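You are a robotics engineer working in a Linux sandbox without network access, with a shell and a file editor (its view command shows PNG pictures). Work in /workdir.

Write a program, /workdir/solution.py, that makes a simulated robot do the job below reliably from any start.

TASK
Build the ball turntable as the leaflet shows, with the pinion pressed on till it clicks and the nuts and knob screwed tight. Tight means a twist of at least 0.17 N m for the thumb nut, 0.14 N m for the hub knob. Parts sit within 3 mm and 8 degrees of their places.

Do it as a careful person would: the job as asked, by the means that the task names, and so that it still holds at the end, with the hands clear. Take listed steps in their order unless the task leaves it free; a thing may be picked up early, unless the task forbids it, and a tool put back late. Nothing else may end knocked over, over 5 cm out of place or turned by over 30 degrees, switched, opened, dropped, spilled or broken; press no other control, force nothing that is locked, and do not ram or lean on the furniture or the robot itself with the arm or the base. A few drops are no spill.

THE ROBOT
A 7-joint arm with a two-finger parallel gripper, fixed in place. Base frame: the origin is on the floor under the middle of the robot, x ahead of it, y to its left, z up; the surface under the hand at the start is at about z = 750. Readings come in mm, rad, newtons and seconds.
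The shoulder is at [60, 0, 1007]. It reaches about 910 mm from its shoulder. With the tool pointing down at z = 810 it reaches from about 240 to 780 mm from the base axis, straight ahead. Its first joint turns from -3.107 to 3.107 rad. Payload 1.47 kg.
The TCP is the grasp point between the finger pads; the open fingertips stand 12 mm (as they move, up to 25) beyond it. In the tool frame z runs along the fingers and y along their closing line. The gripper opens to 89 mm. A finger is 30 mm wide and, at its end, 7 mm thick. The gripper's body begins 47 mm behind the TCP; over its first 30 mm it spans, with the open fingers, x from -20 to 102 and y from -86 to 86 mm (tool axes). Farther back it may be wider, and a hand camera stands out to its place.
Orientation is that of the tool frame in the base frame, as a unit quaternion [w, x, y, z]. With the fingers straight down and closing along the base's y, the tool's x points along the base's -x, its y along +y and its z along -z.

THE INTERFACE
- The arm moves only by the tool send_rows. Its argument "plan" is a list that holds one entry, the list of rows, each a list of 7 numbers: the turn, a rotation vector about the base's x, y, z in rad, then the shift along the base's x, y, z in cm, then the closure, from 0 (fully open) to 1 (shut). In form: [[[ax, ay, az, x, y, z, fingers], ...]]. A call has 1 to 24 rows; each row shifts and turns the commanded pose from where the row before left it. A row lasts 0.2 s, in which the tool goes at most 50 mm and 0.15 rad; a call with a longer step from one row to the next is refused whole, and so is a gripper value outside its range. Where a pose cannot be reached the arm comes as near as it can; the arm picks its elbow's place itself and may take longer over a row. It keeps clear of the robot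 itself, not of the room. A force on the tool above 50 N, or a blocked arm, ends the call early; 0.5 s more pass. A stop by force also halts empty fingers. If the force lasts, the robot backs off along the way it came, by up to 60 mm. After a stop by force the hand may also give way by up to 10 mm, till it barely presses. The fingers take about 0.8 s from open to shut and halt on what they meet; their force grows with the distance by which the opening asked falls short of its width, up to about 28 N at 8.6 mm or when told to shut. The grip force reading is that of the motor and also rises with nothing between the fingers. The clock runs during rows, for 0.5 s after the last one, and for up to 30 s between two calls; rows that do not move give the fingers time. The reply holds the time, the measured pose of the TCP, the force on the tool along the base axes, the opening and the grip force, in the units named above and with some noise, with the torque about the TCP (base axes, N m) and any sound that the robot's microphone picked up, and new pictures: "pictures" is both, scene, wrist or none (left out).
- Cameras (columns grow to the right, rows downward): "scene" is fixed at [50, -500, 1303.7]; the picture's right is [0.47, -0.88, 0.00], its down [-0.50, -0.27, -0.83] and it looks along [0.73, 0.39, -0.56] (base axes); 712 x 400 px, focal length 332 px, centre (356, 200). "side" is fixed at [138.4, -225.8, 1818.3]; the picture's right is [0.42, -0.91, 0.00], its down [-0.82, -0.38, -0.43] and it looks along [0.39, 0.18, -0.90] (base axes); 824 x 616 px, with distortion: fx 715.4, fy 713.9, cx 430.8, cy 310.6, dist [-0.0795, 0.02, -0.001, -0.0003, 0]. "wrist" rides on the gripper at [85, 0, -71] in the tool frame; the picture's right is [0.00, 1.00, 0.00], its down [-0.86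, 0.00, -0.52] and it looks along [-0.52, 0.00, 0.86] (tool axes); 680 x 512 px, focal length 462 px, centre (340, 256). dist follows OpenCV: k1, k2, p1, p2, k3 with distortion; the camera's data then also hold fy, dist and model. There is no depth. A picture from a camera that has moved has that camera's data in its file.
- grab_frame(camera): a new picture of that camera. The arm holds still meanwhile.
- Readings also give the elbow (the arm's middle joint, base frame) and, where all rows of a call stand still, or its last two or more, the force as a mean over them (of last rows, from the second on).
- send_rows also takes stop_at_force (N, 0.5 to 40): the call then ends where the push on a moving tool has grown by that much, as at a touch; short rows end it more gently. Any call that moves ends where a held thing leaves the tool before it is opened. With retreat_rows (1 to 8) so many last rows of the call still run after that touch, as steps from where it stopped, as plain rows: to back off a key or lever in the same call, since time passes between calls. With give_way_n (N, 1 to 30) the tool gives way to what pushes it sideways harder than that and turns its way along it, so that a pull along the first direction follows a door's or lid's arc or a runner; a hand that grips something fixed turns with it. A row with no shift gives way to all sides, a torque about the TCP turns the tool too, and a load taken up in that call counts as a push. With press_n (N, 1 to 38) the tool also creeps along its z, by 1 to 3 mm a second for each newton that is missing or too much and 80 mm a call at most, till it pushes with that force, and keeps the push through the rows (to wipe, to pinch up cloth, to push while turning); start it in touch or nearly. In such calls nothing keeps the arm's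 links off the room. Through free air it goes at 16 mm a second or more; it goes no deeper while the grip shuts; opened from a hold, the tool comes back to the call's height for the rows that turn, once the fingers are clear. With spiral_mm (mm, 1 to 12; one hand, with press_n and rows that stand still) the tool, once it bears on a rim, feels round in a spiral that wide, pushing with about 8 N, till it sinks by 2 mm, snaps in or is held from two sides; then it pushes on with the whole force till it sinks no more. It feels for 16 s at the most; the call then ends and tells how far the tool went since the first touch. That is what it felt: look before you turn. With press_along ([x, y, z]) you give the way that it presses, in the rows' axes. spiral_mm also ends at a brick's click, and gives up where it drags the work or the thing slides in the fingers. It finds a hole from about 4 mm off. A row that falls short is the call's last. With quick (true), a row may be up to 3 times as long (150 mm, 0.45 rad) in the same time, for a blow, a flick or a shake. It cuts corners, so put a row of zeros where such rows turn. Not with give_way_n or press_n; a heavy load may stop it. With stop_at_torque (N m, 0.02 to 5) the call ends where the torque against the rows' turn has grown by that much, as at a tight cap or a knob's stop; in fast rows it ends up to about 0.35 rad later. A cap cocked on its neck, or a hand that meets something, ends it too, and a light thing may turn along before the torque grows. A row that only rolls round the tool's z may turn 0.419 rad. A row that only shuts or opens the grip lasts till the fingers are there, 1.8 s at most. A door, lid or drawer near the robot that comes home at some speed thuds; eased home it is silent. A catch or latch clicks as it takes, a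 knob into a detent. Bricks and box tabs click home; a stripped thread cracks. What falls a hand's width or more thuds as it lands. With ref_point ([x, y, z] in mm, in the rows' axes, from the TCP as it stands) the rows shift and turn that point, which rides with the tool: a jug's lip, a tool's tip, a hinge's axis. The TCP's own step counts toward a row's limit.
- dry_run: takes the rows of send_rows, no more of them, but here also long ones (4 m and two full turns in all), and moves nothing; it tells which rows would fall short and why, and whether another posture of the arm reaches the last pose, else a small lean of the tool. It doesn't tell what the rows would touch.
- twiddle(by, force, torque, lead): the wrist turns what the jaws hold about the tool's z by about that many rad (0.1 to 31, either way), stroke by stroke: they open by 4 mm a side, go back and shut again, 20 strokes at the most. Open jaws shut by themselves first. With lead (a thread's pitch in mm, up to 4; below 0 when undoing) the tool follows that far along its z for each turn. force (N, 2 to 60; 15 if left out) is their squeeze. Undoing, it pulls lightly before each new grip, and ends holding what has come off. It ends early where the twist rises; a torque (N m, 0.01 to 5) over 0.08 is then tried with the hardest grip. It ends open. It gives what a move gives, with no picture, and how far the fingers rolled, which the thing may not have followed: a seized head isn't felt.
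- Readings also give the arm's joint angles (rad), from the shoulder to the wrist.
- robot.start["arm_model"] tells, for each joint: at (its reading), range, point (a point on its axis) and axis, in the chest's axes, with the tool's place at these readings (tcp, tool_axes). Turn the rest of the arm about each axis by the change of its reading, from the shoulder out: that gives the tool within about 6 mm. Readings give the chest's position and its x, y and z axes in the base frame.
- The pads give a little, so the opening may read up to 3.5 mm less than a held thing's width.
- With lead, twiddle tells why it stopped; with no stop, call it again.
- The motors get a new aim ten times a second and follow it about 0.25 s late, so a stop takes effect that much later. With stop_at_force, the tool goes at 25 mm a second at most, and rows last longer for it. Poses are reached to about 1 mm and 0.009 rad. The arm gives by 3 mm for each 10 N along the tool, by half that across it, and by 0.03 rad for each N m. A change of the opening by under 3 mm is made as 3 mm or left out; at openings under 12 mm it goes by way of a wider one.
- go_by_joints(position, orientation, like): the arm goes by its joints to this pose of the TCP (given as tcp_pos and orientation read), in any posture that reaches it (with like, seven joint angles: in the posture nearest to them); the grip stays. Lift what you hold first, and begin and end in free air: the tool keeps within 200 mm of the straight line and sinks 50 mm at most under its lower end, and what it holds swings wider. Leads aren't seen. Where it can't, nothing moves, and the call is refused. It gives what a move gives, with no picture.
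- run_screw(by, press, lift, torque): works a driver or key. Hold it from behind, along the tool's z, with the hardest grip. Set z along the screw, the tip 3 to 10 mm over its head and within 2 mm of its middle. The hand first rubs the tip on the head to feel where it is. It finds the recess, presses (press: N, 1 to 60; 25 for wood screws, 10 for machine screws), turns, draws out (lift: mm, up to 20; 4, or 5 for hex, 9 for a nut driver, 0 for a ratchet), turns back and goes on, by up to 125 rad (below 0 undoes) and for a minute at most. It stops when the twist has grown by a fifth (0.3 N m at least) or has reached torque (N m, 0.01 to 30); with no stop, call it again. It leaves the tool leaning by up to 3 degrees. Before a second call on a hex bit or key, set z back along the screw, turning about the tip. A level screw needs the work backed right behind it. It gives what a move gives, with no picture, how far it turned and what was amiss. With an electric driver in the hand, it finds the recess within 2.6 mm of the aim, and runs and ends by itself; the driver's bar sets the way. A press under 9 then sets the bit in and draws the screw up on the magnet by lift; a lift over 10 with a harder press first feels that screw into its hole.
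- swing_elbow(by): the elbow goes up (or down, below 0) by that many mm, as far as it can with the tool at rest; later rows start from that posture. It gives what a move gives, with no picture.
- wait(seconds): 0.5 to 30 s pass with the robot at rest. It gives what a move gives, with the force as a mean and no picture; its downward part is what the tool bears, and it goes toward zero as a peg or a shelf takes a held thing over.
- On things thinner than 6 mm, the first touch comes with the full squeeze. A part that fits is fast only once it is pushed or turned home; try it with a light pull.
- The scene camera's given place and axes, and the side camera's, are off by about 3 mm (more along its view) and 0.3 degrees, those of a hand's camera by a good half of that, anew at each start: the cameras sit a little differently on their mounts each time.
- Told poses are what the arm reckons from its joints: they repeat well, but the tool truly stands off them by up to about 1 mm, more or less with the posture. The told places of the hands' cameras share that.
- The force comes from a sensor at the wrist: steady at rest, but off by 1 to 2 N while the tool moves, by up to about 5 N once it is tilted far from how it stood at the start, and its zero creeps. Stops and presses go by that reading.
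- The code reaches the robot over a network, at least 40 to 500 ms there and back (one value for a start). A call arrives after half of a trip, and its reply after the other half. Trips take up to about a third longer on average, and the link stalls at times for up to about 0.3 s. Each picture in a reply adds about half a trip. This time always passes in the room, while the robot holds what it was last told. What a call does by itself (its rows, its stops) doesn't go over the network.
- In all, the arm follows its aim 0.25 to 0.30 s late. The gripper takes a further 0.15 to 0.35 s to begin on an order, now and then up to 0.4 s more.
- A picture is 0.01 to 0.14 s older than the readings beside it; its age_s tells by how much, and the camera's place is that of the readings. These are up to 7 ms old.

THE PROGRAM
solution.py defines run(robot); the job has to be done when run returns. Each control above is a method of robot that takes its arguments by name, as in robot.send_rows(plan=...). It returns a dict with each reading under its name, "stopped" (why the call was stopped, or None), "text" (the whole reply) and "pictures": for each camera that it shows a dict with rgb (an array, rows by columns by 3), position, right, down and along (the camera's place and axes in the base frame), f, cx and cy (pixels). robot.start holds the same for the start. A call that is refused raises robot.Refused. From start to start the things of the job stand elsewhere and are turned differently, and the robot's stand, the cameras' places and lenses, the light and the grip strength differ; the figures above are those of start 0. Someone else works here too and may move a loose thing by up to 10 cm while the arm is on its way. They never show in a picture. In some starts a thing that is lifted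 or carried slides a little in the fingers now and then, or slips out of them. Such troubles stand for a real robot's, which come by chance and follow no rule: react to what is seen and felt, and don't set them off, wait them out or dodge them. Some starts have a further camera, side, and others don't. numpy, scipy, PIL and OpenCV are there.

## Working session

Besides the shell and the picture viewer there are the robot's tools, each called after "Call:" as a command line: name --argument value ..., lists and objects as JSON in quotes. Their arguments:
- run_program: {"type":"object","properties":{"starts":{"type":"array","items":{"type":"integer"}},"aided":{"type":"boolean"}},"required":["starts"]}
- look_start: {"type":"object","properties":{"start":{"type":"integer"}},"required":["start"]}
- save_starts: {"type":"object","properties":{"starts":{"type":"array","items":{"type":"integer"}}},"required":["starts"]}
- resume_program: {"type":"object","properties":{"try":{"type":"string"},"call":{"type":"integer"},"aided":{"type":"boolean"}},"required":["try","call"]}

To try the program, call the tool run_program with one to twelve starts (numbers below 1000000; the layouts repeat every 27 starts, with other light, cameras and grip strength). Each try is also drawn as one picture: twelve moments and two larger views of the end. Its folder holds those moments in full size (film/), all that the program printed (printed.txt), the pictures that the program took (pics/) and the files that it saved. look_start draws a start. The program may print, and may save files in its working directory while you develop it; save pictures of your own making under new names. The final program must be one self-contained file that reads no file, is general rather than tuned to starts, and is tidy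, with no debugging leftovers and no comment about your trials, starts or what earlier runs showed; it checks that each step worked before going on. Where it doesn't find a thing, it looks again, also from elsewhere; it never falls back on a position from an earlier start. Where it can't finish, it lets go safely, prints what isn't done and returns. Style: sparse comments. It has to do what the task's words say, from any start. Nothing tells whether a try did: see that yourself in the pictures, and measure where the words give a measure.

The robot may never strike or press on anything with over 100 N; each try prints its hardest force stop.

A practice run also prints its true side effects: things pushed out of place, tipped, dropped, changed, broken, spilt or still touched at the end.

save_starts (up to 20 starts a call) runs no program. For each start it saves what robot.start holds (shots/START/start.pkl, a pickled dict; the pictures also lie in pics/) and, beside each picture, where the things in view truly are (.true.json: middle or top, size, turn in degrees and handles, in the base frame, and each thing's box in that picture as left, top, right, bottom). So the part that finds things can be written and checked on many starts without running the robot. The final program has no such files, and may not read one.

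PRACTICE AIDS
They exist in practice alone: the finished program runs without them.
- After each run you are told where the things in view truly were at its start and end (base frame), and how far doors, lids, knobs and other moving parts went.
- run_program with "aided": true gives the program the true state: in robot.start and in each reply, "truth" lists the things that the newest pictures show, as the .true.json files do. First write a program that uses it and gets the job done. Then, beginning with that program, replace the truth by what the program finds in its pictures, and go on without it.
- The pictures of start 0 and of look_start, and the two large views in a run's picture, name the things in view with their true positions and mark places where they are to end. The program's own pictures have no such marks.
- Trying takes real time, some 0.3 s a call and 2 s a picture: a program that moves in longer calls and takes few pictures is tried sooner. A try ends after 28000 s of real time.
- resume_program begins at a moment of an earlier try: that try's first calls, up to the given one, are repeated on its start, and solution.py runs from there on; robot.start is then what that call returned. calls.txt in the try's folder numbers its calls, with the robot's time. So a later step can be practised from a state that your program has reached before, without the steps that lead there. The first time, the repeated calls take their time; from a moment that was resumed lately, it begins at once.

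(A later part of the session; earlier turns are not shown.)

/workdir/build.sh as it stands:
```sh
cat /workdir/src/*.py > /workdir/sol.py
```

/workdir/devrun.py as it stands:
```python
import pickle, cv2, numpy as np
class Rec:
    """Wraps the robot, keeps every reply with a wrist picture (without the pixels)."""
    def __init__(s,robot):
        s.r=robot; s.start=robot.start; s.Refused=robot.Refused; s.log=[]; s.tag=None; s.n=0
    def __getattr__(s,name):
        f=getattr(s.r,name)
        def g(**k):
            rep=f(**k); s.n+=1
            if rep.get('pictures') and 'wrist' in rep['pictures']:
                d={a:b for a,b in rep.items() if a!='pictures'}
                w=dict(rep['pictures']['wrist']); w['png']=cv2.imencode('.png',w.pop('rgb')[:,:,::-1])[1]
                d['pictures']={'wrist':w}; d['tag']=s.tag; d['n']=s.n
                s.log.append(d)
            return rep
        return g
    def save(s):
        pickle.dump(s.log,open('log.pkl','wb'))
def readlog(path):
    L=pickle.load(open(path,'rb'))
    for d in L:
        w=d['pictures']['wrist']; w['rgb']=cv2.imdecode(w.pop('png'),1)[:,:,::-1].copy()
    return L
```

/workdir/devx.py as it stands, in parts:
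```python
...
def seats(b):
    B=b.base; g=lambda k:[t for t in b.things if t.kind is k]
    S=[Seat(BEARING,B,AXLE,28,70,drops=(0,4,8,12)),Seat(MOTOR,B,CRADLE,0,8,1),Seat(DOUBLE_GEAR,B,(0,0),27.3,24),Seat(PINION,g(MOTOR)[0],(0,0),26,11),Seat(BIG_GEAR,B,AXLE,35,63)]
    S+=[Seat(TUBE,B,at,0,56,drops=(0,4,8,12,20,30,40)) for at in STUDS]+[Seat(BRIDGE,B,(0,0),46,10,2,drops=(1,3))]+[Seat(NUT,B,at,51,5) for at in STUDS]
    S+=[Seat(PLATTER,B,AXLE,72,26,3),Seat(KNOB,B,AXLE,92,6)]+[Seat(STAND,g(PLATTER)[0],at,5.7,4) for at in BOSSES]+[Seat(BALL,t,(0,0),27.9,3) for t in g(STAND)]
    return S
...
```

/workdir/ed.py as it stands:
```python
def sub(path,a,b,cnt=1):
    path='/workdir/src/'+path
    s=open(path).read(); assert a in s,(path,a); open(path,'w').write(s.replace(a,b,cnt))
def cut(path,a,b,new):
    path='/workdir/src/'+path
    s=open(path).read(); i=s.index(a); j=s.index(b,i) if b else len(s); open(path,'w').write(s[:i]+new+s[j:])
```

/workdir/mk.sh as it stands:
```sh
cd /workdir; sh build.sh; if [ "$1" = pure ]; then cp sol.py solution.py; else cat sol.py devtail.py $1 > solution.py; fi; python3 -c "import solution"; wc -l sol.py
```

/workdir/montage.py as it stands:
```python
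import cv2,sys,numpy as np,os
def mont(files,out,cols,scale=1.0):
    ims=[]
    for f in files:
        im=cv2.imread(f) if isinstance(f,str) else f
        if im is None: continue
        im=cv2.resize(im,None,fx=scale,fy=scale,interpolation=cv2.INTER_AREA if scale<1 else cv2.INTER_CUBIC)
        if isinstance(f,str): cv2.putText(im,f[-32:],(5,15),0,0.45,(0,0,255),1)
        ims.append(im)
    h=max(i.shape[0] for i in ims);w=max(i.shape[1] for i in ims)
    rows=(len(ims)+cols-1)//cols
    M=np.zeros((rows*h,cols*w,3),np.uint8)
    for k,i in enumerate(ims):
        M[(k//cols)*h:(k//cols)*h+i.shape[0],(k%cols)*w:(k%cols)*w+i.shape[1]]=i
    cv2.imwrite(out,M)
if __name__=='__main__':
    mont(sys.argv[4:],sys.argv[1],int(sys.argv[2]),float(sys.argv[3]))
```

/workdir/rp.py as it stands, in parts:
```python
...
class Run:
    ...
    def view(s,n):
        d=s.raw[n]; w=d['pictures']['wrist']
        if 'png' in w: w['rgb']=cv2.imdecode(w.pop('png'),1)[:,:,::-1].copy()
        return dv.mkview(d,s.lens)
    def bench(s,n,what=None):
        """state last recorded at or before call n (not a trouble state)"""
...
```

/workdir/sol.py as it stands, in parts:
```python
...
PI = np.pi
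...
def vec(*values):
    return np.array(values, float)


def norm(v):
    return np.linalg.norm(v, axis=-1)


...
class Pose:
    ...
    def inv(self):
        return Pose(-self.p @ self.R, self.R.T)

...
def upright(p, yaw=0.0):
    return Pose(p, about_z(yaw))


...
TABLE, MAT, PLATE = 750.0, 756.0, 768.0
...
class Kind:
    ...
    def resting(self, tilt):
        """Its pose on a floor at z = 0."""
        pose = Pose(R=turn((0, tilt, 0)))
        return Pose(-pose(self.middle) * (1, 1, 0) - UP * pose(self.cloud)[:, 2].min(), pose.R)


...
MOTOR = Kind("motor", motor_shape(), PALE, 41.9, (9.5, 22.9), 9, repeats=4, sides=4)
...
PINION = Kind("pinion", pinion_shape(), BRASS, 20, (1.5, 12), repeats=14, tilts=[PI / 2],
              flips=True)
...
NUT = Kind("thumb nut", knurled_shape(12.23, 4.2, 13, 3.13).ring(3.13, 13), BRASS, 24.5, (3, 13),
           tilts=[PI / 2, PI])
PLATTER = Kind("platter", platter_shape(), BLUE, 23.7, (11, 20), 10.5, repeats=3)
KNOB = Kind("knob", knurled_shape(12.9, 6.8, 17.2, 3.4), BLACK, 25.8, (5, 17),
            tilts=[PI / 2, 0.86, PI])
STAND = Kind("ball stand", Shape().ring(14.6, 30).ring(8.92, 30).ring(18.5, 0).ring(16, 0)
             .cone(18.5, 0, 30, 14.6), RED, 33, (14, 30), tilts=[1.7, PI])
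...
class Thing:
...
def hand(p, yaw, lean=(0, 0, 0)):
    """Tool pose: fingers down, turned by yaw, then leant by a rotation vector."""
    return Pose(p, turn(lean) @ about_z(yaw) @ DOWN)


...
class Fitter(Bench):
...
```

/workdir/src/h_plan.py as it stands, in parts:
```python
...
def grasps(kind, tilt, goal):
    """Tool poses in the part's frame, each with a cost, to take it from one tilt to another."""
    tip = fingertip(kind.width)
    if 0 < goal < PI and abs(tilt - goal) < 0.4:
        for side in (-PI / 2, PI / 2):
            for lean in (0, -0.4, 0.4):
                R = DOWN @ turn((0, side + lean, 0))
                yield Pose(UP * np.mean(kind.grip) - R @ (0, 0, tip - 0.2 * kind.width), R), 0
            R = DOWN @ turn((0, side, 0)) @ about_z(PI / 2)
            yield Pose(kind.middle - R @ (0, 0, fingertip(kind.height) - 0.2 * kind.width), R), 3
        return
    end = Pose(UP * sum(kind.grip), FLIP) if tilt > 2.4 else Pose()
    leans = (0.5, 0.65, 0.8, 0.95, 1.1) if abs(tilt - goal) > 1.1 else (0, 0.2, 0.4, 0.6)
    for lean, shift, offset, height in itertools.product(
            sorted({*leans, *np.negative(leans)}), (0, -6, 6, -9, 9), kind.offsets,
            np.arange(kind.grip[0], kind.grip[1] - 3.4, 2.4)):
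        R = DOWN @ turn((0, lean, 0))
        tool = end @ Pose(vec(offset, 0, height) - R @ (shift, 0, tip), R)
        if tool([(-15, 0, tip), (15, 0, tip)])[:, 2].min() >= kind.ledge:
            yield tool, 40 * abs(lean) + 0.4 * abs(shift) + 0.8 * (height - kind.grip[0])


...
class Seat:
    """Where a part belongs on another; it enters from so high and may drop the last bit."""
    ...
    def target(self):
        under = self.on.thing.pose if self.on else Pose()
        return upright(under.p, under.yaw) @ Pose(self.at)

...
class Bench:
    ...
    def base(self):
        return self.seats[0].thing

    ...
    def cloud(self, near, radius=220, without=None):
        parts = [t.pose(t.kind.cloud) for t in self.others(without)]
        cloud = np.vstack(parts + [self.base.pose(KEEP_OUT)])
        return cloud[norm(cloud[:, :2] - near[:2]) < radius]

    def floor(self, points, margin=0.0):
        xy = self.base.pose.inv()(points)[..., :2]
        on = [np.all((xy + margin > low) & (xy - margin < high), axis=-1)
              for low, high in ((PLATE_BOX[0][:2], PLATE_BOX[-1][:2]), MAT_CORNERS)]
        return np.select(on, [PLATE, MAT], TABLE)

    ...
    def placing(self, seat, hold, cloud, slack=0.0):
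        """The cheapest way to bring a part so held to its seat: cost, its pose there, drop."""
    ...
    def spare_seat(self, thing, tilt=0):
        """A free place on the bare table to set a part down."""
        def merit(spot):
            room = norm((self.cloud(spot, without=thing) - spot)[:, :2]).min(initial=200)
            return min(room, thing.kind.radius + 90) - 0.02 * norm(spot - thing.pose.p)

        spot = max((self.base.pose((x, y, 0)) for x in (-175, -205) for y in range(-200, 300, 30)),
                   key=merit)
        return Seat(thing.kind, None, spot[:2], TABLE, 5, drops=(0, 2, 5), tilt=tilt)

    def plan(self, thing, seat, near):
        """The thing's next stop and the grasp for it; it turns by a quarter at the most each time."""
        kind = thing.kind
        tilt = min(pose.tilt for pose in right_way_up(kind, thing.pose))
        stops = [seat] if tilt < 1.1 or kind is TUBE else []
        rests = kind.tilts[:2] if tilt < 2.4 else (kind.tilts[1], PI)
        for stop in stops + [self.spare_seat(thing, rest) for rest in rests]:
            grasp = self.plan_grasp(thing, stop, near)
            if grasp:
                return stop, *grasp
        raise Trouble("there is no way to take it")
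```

```bash
cd /workdir && cat > e.py <<'EOF'
from ed import *
cut('h_plan.py','''        """A free place on the bare table''','''    def plan(self''','''        """A free place on the bare table to set a part down, far enough out to lean the hand."""
        def merit(spot):
            room = norm((self.cloud(spot, without=thing) - spot)[:, :2]).min(initial=200)
            return (min(room, thing.kind.radius + 90) - 0.02 * norm(spot - thing.pose.p)
                    + 0.2 * min(norm(spot[:2]), 500))

        spot = max((self.base.pose((x, y, 0)) for x in (-175, -205) for y in range(-350, 380, 30)),
                   key=merit)
        return Seat(thing.kind, None, spot[:2], TABLE, 8, drops=(0, 2, 4, 6, 8), tilt=tilt)

''')
sub('h_plan.py','(0.5, 0.65, 0.8, 0.95, 1.1)','(0.5, 0.57, 0.65, 0.8, 0.95, 1.1)')
EOF
python3 e.py; sh mk.sh; cat > v.py <<'EOF'
from rp import *
import time,collections
r=Run('022',5); b=r.bench(max(r.raw)-20,'measure'); b.held=None
near=r.view(max(r.raw)).tool
b.things=[t for t in b.things if t.kind is not NUT and t.kind is not KNOB]
for x in b.seats[1:]:
    if x.kind in(MOTOR,PLATTER) and not x.thing: x.thing=Thing(x.kind,x.target())
for kind,tilt in ((NUT,PI),(KNOB,PI),(STAND,PI),(NUT,PI/2),(KNOB,PI/2),(KNOB,0.86),(STAND,1.7),(PINION,PI/2)):
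  for p in ((375,146),(680,-90)):
    rest=kind.resting(tilt); t=Thing(kind,upright((*p,b.floor(vec(*p,0))),1.0)@rest); b.things.append(t)
    seat=[s for s in b.seats if s.kind is kind][-1]; out=f'{kind.name} {tilt:.2f} {p}:'
    for k in range(5):
        t0=time.time()
        try: stop,pose,tool,op=b.plan(t,seat,near)
        except Trouble: out+=' NO PLAN'; break
        if stop is seat: out+=' seat'; break
        hold=tool.inv()@pose; c,way,drop=b.placing(stop,hold,b.cloud(stop.target().p,without=t))
        t.pose=stop.target()@way
        out+=f' | lean {np.arccos(-tool.R[2,2]):.2f} -> {stop.tilt:.2f} at {stop.at[:2].round()} drop {drop} {time.time()-t0:.0f}s'
    print(out,flush=True); b.things.remove(t)
EOF
python3 v.py
```

```text
1634 sol.py
thumb nut 3.14 (375, 146): | lean 0.50 -> 1.57 at [405. 296.] drop 6 1s | lean 1.00 -> 0.00 at [405. 296.] drop 0 1s seat
thumb nut 3.14 (680, -90): | lean 0.50 -> 1.57 at [405. 296.] drop 6 2s | lean 1.00 -> 0.00 at [405. 296.] drop 0 1s seat
knob 3.14 (375, 146): | lean 0.50 -> 1.57 at [405. 296.] drop 2 3s | lean 1.00 -> 0.00 at [405. 296.] drop 0 1s seat
knob 3.14 (680, -90): | lean 0.50 -> 1.57 at [405. 296.] drop 6 4s | lean 1.00 -> 0.00 at [405. 296.] drop 0 1s seat
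ball stand 3.14 (375, 146): | lean 0.50 -> 1.70 at [405. 296.] drop 0 4s | lean 1.20 -> 0.00 at [405. 296.] drop 0 1s seat
ball stand 3.14 (680, -90): | lean 0.50 -> 1.70 at [405. 296.] drop 2 6s | lean 1.20 -> 0.00 at [405. 296.] drop 0 1s seat
thumb nut 1.57 (375, 146): | lean 0.47 -> 0.00 at [405. 296.] drop 0 1s seat
thumb nut 1.57 (680, -90): | lean 0.00 -> 1.57 at [405. 296.] drop 0 1s | lean 1.00 -> 0.00 at [405. 296.] drop 0 1s seat
knob 1.57 (375, 146): | lean 1.02 -> 0.00 at [405. 296.] drop 2 1s seat
knob 1.57 (680, -90): | lean 0.00 -> 1.57 at [405. 296.] drop 0 1s | lean 1.00 -> 0.00 at [405. 296.] drop 0 1s seat
knob 0.86 (375, 146): seat
knob 0.86 (680, -90): | lean 0.67 -> 0.00 at [405. 296.] drop 0 1s seat
ball stand 1.70 (375, 146): | lean 1.07 -> 0.00 at [405. 296.] drop 0 1s seat
ball stand 1.70 (680, -90): | lean 0.13 -> 1.70 at [405. 296.] drop 0 2s | lean 1.20 -> 0.00 at [405. 296.] drop 0 1s seat
pinion 1.57 (375, 146): | lean 0.47 -> 0.00 at [405. 296.] drop 0 1s | lean 0.00 -> 0.00 at [405. 296.] drop 0 6s | lean 0.00 -> 0.00 at [405. 296.] drop 0 6s | lean 0.00 -> 0.00 at [405. 296.] drop 0 7s | lean 0.00 -> 0.00 at [405. 296.] drop 0 6s
pinion 1.57 (680, -90): | lean 1.07 -> 0.00 at [405. 296.] drop 4 1s | lean 0.00 -> 0.00 at [405. 296.] drop 0 6s | lean 0.00 -> 0.00 at [405. 296.] drop 0 7s | lean 0.00 -> 0.00 at [405. 296.] drop 0 6s | lean 0.00 -> 0.00 at [405. 296.] drop 0 6s
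```

```bash
cd /workdir && cat > mkres.py <<'EOF'
# usage: mkres.py RUN START CALL  -> x_res.py, which takes up the state known at that call
from rp import *
import base64
r=Run(sys.argv[1],sys.argv[2]); b=r.bench(int(sys.argv[3]))
st=dict(lens=(b.lens.p,b.lens.R),things=[(t.kind.name,t.pose.p,t.pose.R,t.placed,t.merit) for t in b.things if t is not b.held],seats=[[t for t in b.things if t is not b.held].index(s.thing) if s.thing else None for s in b.seats])
print(st['seats'],b.held)
open('x_res.py','w').write('''
import base64
ST=pickle.loads(base64.b64decode(%r))
_init=Fitter.__init__; _complete=Fitter.complete
def init(s,robot):
    _init(s,robot); s.lens=Pose(*ST['lens']); s.surveys=1
    K={k.name:k for k in globals().values() if isinstance(k,Kind)}
    for name,p,R,placed,merit in ST['things']:
        t=Thing(K[name],Pose(p,R),merit); t.placed=placed; s.things.append(t)
    for seat,i in zip(s.seats,ST['seats']):
        if i is not None: seat.thing=s.things[i]; seat.tried=True; seat.skip=True
def complete(s,seat):
    if getattr(seat,'skip',False): seat.skip=False; return
    return _complete(s,seat)
Fitter.__init__=init; Fitter.complete=complete
''' % base64.b64encode(pickle.dumps(st)))
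EOF
sed -n 456,470p runs/022_start5/log.txt | cut -c1-120; sed -n 455,470p runs/022_start5/log.txt | grep -o "#[0-9]*" | head -3; grep -n "" runs/022_start5/calls.txt | sed -n '1,3p;200,203p' | cut -c1-150; wc -l runs/022_start5/calls.txt
```

```text
TROUBLE in check_grip it slipped out of the fingers
  #280  18  pic t=1505 [ 528.5  318.3 1070.2] F [ 0.2 -0.2  0.2] gap 88.3  
  #281  8  pic t=1508 [ 528.5  163.5 1074.4] F [ 0.4 -0.1  0.3] gap 88.3  
  #282  8  pic t=1510 [ 527.9    8.9 1081.6] F [ 0.4 -0.3  0.1] gap 88.3  
  #283  8  pic t=1513 [ 528.  -142.4 1091.1] F [0.3 0.2 0.1] gap 88.3  
  #284  7  pic t=1515 [ 527.1 -277.3 1100.6] F [ 0.4 -0.2  0.2] gap 88.3  
LIST ball [ 623 -342  776] t0 m0.78; ball [ 396 -297  767] t0 m0.72; ball [399  24 768] t0 m0.71;  stand [ 529 -260  771
  #285  16  pic t=1549 [423.2  -6.8 819.2] F [ 0.3 -0.3  0.2] gap 88.3  
    meas thumb nut [422.8  45.2 763.6] t[-0. -0.] y-0.0 INV tilt 3.14 m 0.68 0.68 0.23 1.26
    NO PLAN
    plan [431.5  47.6 778.4] t[-0. -0.] y-165.0 INV 42.5 spare [375.  146.2 750. ] 3.14
  #286  17  pic t=1556 [432.8  46.3 799.8] F [0.5 0.1 0.3] gap 42.8  
    meas thumb nut [422.8  45.5 762.9] t[-0.1  0. ] y-0.0 INV tilt 3.14 m 1.19 0.57 0.18 1.19
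    NO PLAN
    plan [431.5  47.8 780.1] t[-0.1  0. ] y-165.0 INV 42.5 spare [375.  146.2 750. ] 3.14
#279
#280
#281
1:1 1.1 s send_rows
2:2 6.3 s go_by_joints
3:3 7.7 s send_rows
200:200 580.9 s send_rows
201:201 582.1 s send_rows
202:202 584.5 s go_by_joints
203:203 585.8 s send_rows
1095 runs/022_start5/calls.txt
```

```bash
cd /workdir && python3 mkres.py 022 5 284 && sh mk.sh x_res.py
```

```text
[0, 1, 2, 3, 4, 5, 6, 7, 8, 9, None, None, None, None, None, None, None, None, None] None
1634 sol.py
```

Call:
resume_program --try "022_start5" --call 484

```text
start 5: the program ran to its end; ended at 2334 s after 312 calls; force stops 0; side effects: none; picture: runs/023_start5/film.png
truly, at the start (base frame, mm): pancake stepper middle [516.0, 356.0, 768.0], turned 150.0 degrees; double gear middle [612.0, 305.0, 765.0], turned 7.0 degrees; ball bearing middle [568.0, 215.0, 767.0], turned -90.0 degrees; big gear middle [667.0, 142.0, 774.0], turned 61.0 degrees; spacer tube middle [685.0, 280.0, 779.0], turned -90.0 degrees; spacer tube middle [685.0, 234.0, 779.0], turned -90.0 degrees; bridge plate middle [538.0, 155.0, 767.0], turned 0.0 degrees; round platter middle [640.0, -212.0, 766.0], turned -90.0 degrees; ball stand middle [695.0, -332.0, 771.0], turned -90.0 degrees; practice ball middle [463.0, 27.0, 776.0], turned -152.0 degrees; ball stand middle [627.0, -332.0, 771.0], turned -90.0 degrees; practice ball middle [397.0, -294.0, 770.0], turned 139.0 degrees; ball stand middle [570.0, -347.0, 771.0], turned -31.0 degrees; practice ball middle [470.0, -386.0, 770.0], turned -138.0 degrees; thumb nut middle [688.0, 20.0, 762.0], turned 44.0 degrees; thumb nut middle [682.0, -25.0, 762.0], turned -90.0 degrees
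truly, at the end (base frame, mm): pancake stepper middle [581.0, 24.0, 786.0], turned -90.0 degrees; double gear middle [580.0, -14.0, 804.0], turned -15.0 degrees; ball bearing middle [580.0, -60.0, 799.0], turned -165.0 degrees; big gear middle [581.0, -60.0, 821.0], turned 35.0 degrees; spacer tube middle [538.0, -13.0, 791.0], turned -174.0 degrees; spacer tube middle [622.0, -13.0, 791.0], turned 137.0 degrees; bridge plate middle [580.0, -13.0, 816.0], turned 0.0 degrees; round platter middle [580.0, -60.0, 850.0], turned 31.0 degrees; ball stand middle [559.0, -100.0, 861.0], turned 146.0 degrees; practice ball middle [559.0, -100.0, 894.0], turned 22.0 degrees; ball stand middle [627.0, -59.0, 861.0], turned -95.0 degrees; practice ball middle [556.0, -20.0, 894.0], turned -176.0 degrees; ball stand middle [556.0, -20.0, 861.0], turned 169.0 degrees; practice ball middle [627.0, -59.0, 894.0], turned -124.0 degrees; thumb nut middle [622.0, -13.0, 825.0], turned 70.0 degrees; thumb nut middle [329.0, -297.0, 763.0], turned -109.0 degrees
thumb nut: it isn't where it was seen
The turntable is built.
```

```bash
cd /workdir && f=runs/023_start5/log.txt; awk '1;/DONE thumb/{exit}' $f | grep -v "^  #" | cut -c1-200; sed -n '478,486p' runs/023_start5/calls.txt; sed -n '478,486p' runs/022_start5/calls.txt; ls runs/023_start5
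```

```text
== thumb nut
    MISS thumb nut [426.9  55.6 745.7] t[ 0. -0.] y0.0 tilt 0.00 m 0.02 0.00 0.00 0.00
    MISS thumb nut [423.3  50.2 745.6] t[-0.  0.] y0.0 tilt 0.00 m 0.00 0.01 0.00 0.00
TROUBLE in approach it isn't where it was seen
LIST mb nut [446 162 753] t0 m0.77; ball [ 624 -342  776] t0 m0.76; ball [ 396 -297  768] t0 m0.72; ball [399  24 768] t0 m0.72;  stand [ 529 -260  772] t0 m0.67; knob [ 513 -189  758] t0 m0.63;  stan
    meas thumb nut [445.3 162.8 764.6] t[-0. -0.] y-0.0 INV tilt 3.14 m 0.74 0.74 0.26 1.32
    plan [451.5 162.8 780.2] t[ 0.  32.7] y180.0 INV 42.5 spare [404.9 296.2 750. ] 1.57
    meas thumb nut [445.3 163.2 763. ] t[-0.1  0. ] y-0.0 INV tilt 3.14 m 1.19 0.53 0.08 1.20
    plan [451.4 163.3 781. ] t[-0.  32.7] y179.9 INV 42.5 spare [404.9 296.2 750. ] 1.57
    hold [ 3.2 -0.  19.2] sup 0.83 n 128 world [444.5 163.1 788.1] t[-0.1 -0.1] y-0.1 INV
    hold [ 3.3  0.  19.1] sup 0.94 n 127 world [409.8 289.3 780.6] t[-77.6 -45.2] y119.8
    lined up, height 10.7 drop 8 tool [417.8 275.1 780.5] t[49.3 28.5] y-60.0 INV
    meas thumb nut [409.1 286.5 762.5] t[-75.2 -47.4] y122.1 tilt 1.55 m 0.37 0.22 0.32 0.14
    plan [393.7 311.  776.8] t[-47.5 -29.9] y122.2 INV 42.5 spare [404.9 296.2 750. ] 0.00
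    meas thumb nut [409.1 286.6 759.8] t[-76.  -47.9] y122.1 tilt 1.57 m 0.50 0.31 0.51 0.37
    plan [394.7 309.6 777.3] t[-51.8 -32.6] y122.2 INV 42.5 spare [404.9 296.2 750. ] 0.00
    hold [-2.7  0.  30.7] sup 0.91 n 115 world [409.8 286.9 785.1] t[-75.6 -47.6] y122.0
    hold [-2.5  0.  30.5] sup 0.97 n 115 world [404.8 294.4 767.6] t[-0.3 -0.5] y-45.0
    lined up, height 10.2 drop 4 tool [393.4 306.2 786. ] t[-19.9 -19.6] y-45.1 INV
    meas thumb nut [403.8 294.2 751.8] t[-0. -0.] y-45.1 tilt 0.00 m 0.75 0.74 0.22 0.16
    plan [403.8 294.2 785. ] t[-0. -0.] y-60.1 INV 42.5 
    meas thumb nut [403.7 294.3 749.2] t[-0.1 -0. ] y-45.2 tilt 0.00 m 0.71 0.71 0.29 0.28
    plan [403.7 294.4 782.4] t[-0.1 -0. ] y-60.2 INV 42.5 
    hold [-0.1  0.  32.7] sup 0.94 n 98 world [403.6 294.4 774.3] t[-0.4 -0.8] y-45.0
    hold [ 0.3 -0.  32.4] sup 0.79 n 96 world [621.6 -13.  834.3] t[-0.2 -0.3] y-104.9
    follow base [580.4 -13.9 767.9] t[-0.2  0.1] y-0.0 sup 0.79 n 173
    lined up, height 8.4 drop 0 tool [621.8 -14.5 859.7] t[ 0.5 -0.6] y-120.0 INV
    hold [ 0.6  0.  32.1] sup 0.86 n 94 world [622.7 -13.6 824.5] t[-0.4 -0.3] y-105.0
    height 5.6
    at_seat thumb nut [0.1 0.7 4.1] [622.5 -13.2 823. ] t[ 0.1 -0. ] y-0.1 m 0.75
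    at_seat thumb nut [-0.1 -0.3  1.8] [622.2 -14.2 820.7] t[-0.4 -0. ] y-0.0 m 0.55
    at_seat thumb nut [-0.2  0.9 -0.5] [622.2 -13.1 818.4] t[0.1 0. ] y-0.2 m 0.77
DONE thumb nut t=1665 cpu=39
478 1345.7 s send_rows
479 1347.3 s send_rows
480 1351.6 s send_rows
481 1354.1 s send_rows
482 1356.5 s send_rows
483 1357.8 s send_rows
484 1359.0 s send_rows
485 1360.3 s send_rows
486 1361.3 s send_rows
478 1499.4 s send_rows
479 1501.0 s send_rows
480 1505.3 s send_rows
481 1507.8 s send_rows
482 1510.2 s send_rows
483 1512.7 s send_rows
484 1514.9 s send_rows
485 1548.9 s send_rows
486 1555.7 s send_rows
calls.txt
film
film.png
log.pkl
log.txt
pics
printed.txt
solution.py
states.pkl
```

View /workdir/runs/023_start5/film.png

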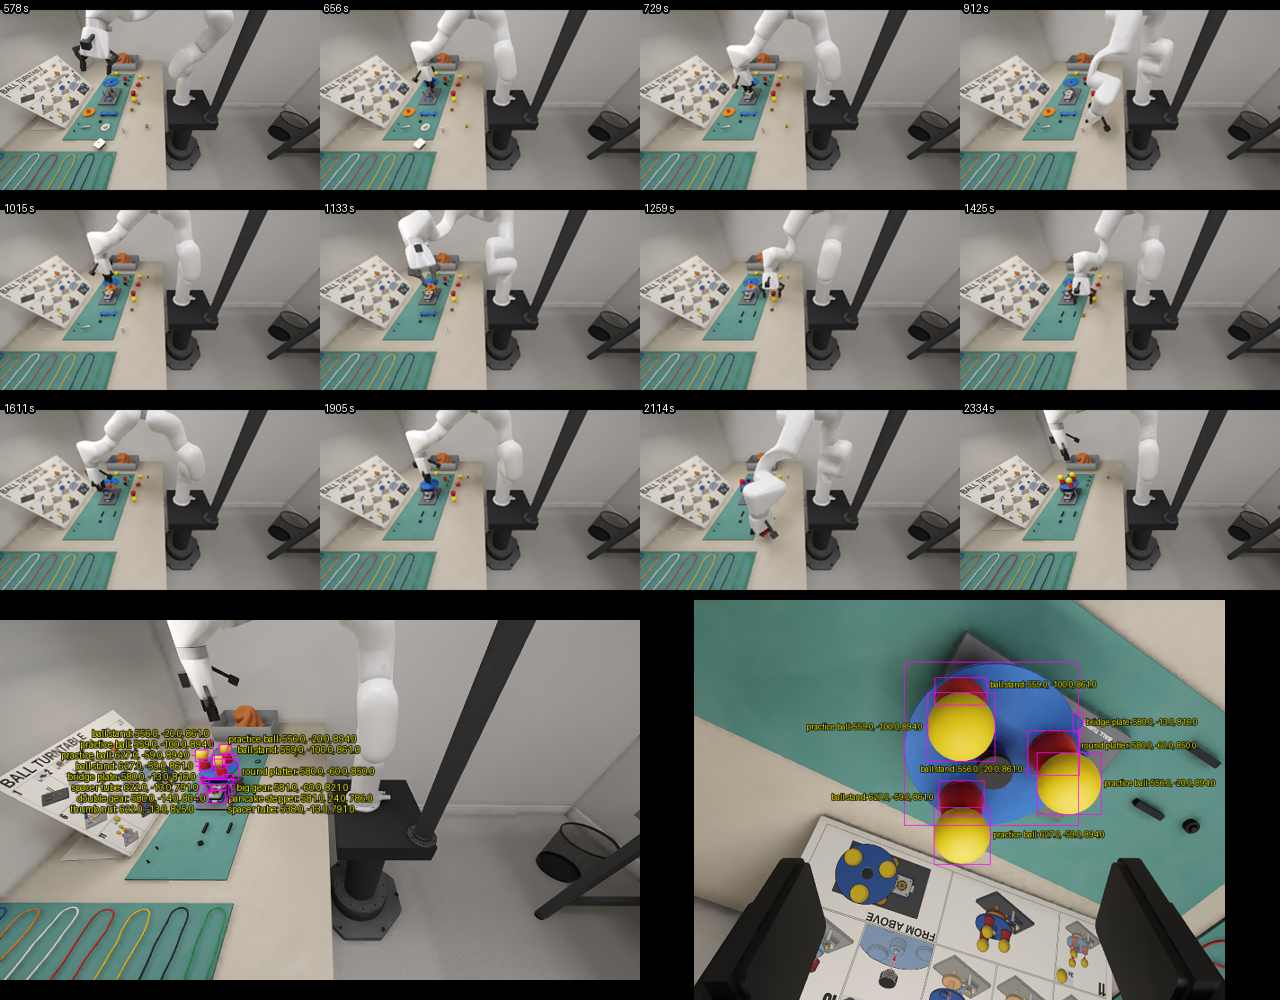

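```bash
cd /workdir && f=runs/023_start5/log.txt; awk '/== knob/,/DONE ball t/' $f | grep -v "^  #" | grep "==\|DONE\|lined\|meas\|TROUBLE\|at_seat" | cut -c1-130 | head -70; grep "twiddle" $f | cut -c1-250
```

```text
== knob
    meas knob [ 512.6 -187.5  771.7] t[-0.  0.] y0.0 INV tilt 3.14 m 0.49 0.35 0.18 0.34 0.98
    meas knob [ 512.5 -187.5  773.5] t[0. 0.] y0.1 INV tilt 3.14 m 0.95 0.49 0.18 0.31 0.99
    lined up, height 9.8 drop 0 tool [416.8 278.2 786.4] t[54.5 31.4] y-60.2 INV
    meas knob [411.3 289.5 760.2] t[-78.1 -44.7] y14.8 tilt 1.57 m 0.46 0.21 0.46 0.18 0.21
    meas knob [411.5 289.6 760.7] t[-78.  -44.7] y14.8 tilt 1.57 m 0.59 0.35 0.59 0.26 0.14
    lined up, height 10.4 drop 0 tool [393.4 309.1 792.1] t[-20.3 -20.3] y-42.0 INV
    meas knob [406.3 298.  747.3] t[-0.1 -1.1] y-150.2 tilt 0.02 m 0.61 0.61 0.16 0.45 0.04
    meas knob [406.3 297.9 749.2] t[0. 0.] y-150.1 tilt 0.00 m 0.66 0.66 0.15 0.25 0.24
    lined up, height 9.6 drop 0 tool [580.1 -61.5 899.7] t[-0.  -0.2] y-119.5 INV
    at_seat knob [0.2 0.8 4.3] [580.6 -59.7 863.9] t[-0.  0.] y0.6 m 0.58
    at_seat knob [0.4 0.2 1.6] [580.8 -60.3 861.3] t[-0.4 -0. ] y0.5 m 0.42
    at_seat knob [-0.4  0.4  0.3] [580.  -60.1 860. ] t[-0. -0.] y0.6 m 0.65
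DONE knob t=1966 cpu=59
== ball stand
    meas ball stand [ 528.3 -258.3  756.3] t[0.1 0. ] y0.1 tilt 0.00 m 0.66 0.66 0.17 0.24
    meas ball stand [ 528.3 -258.4  756.1] t[0.1 0.1] y0.1 tilt 0.00 m 0.63 0.63 0.18 0.30
    lined up, height 6.8 drop 0 tool [627.8 -59.4 892.3] t[-0.9  1.1] y-149.6 INV
    at_seat ball stand [0.  0.3 0.3] [626.8 -59.6 846. ] t[-0.1  0.2] y0.5 m 0.69
DONE ball stand t=2005 cpu=63
== ball stand
    meas ball stand [421.3 -59.6 766.6] t[81.1 15.3] y100.7 INV tilt 1.70 m 0.62 0.25 0.61 0.23
    meas ball stand [421.4 -59.5 766.6] t[81.  15.3] y100.7 INV tilt 1.70 m 0.62 0.24 0.62 0.25
    lined up, height 10.0 drop 6 tool [389.6 310.8 787.1] t[-26.9 -27.4] y-42.9 INV
    meas ball stand [406.3 295.9 751.3] t[-0. -0.] y-44.9 tilt 0.00 m 0.65 0.65 0.17 0.22
    meas ball stand [406.4 296.  750. ] t[-0.2  0. ] y-44.9 tilt 0.00 m 0.65 0.65 0.20 0.28
    lined up, height 5.9 drop 0 tool [556.7 -20.2 890.9] t[-1.8 -0. ] y-89.4 INV
    at_seat ball stand [-0.3 -0.2  0.2] [556.3 -21.  845.8] t[-0.1  0.1] y0.8 m 0.69
DONE ball stand t=2089 cpu=75
== ball stand
    meas ball stand [ 388.1 -177.9  766.9] t[ 55.6 -60.9] y42.4 INV tilt 1.70 m 0.63 0.23 0.63 0.24
    meas ball stand [ 388.2 -178.   768.7] t[ 55.7 -60.9] y42.5 INV tilt 1.70 m 0.63 0.28 0.63 0.28
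    lined up, height 10.0 drop 0 tool [397.9 303.7 794.1] t[-3.8 -3.9] y-44.8 INV
    meas ball stand [417.2 288.  766.1] t[58.3 58.8] y135.3 INV tilt 1.70 m 0.62 0.28 0.62 0.25
    meas ball stand [417.4 288.1 766.1] t[58.2 58.7] y135.4 INV tilt 1.70 m 0.66 0.30 0.66 0.26
    lined up, height 10.3 drop 0 tool [395.6 307.5 792.1] t[-20.9 -21.1] y-45.5 INV
    meas ball stand [406.3 295.7 750.8] t[-0.1 -0.1] y-44.7 tilt 0.00 m 0.67 0.66 0.18 0.23
    meas ball stand [406.4 295.8 749.6] t[-0.2 -0.1] y-44.8 tilt 0.00 m 0.67 0.67 0.20 0.30
    lined up, height 7.0 drop 0 tool [ 558.  -100.5  892.8] t[-1.7  0.7] y-118.9 INV
    at_seat ball stand [0.6 0.9 0.6] [ 558.6 -100.2  846. ] t[-0.2  0.2] y1.0 m 0.69
DONE ball stand t=2197 cpu=87
== ball
    meas ball [ 622.9 -341.2  756.3] t[0. 0.] y0.0 tilt 0.00 m 0.76
    meas ball [ 623.  -341.2  755.7] t[0. 0.] y-0.1 tilt 0.00 m 0.76
    lined up, height 6.1 drop 0 tool [628.8 -57.8 914.7] t[0. 0.] y-134.1 INV
    at_seat ball [ 0.2  0.1 -0.6] [626.9 -59.6 873.6] t[-0.  0.] y0.3 m 0.81
DONE ball t=2234 cpu=89
  #54 twiddle  by=6 lead=1.0 force=20 torque=0.25  t=1533 [622.2 -13.5 856.1] F [0.3 0.  0.3] gap 37.6  fingers rolled=6.004
  #60 twiddle  by=31 lead=1.0 force=20 torque=0.25  t=1611 [623.  -14.1 849.5] F [ 0.5 -0.3  0.3] gap 37.9  fingers rolled=19.024
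  #65 twiddle  by=31 lead=1.0 force=20 torque=0.25  t=1659 [622.4 -13.4 847.6] F [0.6 0.  0.2] gap 37.6 STOP the twist at the wrist rose to the torque asked for fingers rolled=7.837
  #133 twiddle  by=6 lead=1.25 force=20 torque=0.25  t=1830 [580.4 -59.8 894.6] F [ 0.4 -0.2  0.4] gap 38.4  fingers rolled=6.004
  #139 twiddle  by=31 lead=1.25 force=20 torque=0.25  t=1905 [580.6 -60.6 891.7] F [ 0.7 -0.2  0.5] gap 38.4  fingers rolled=17.628
  #144 twiddle  by=31 lead=1.25 force=20 torque=0.25  t=1960 [580.8 -60.2 890.8] F [ 0.6 -0.2  0.3] gap 39.1 STOP the twist at the wrist rose to the torque asked for fingers rolled=8.255
```

```bash
cd /workdir && sh mk.sh && rm -rf src_v3 && cp -r src src_v3
```

```text
1634 sol.py
```

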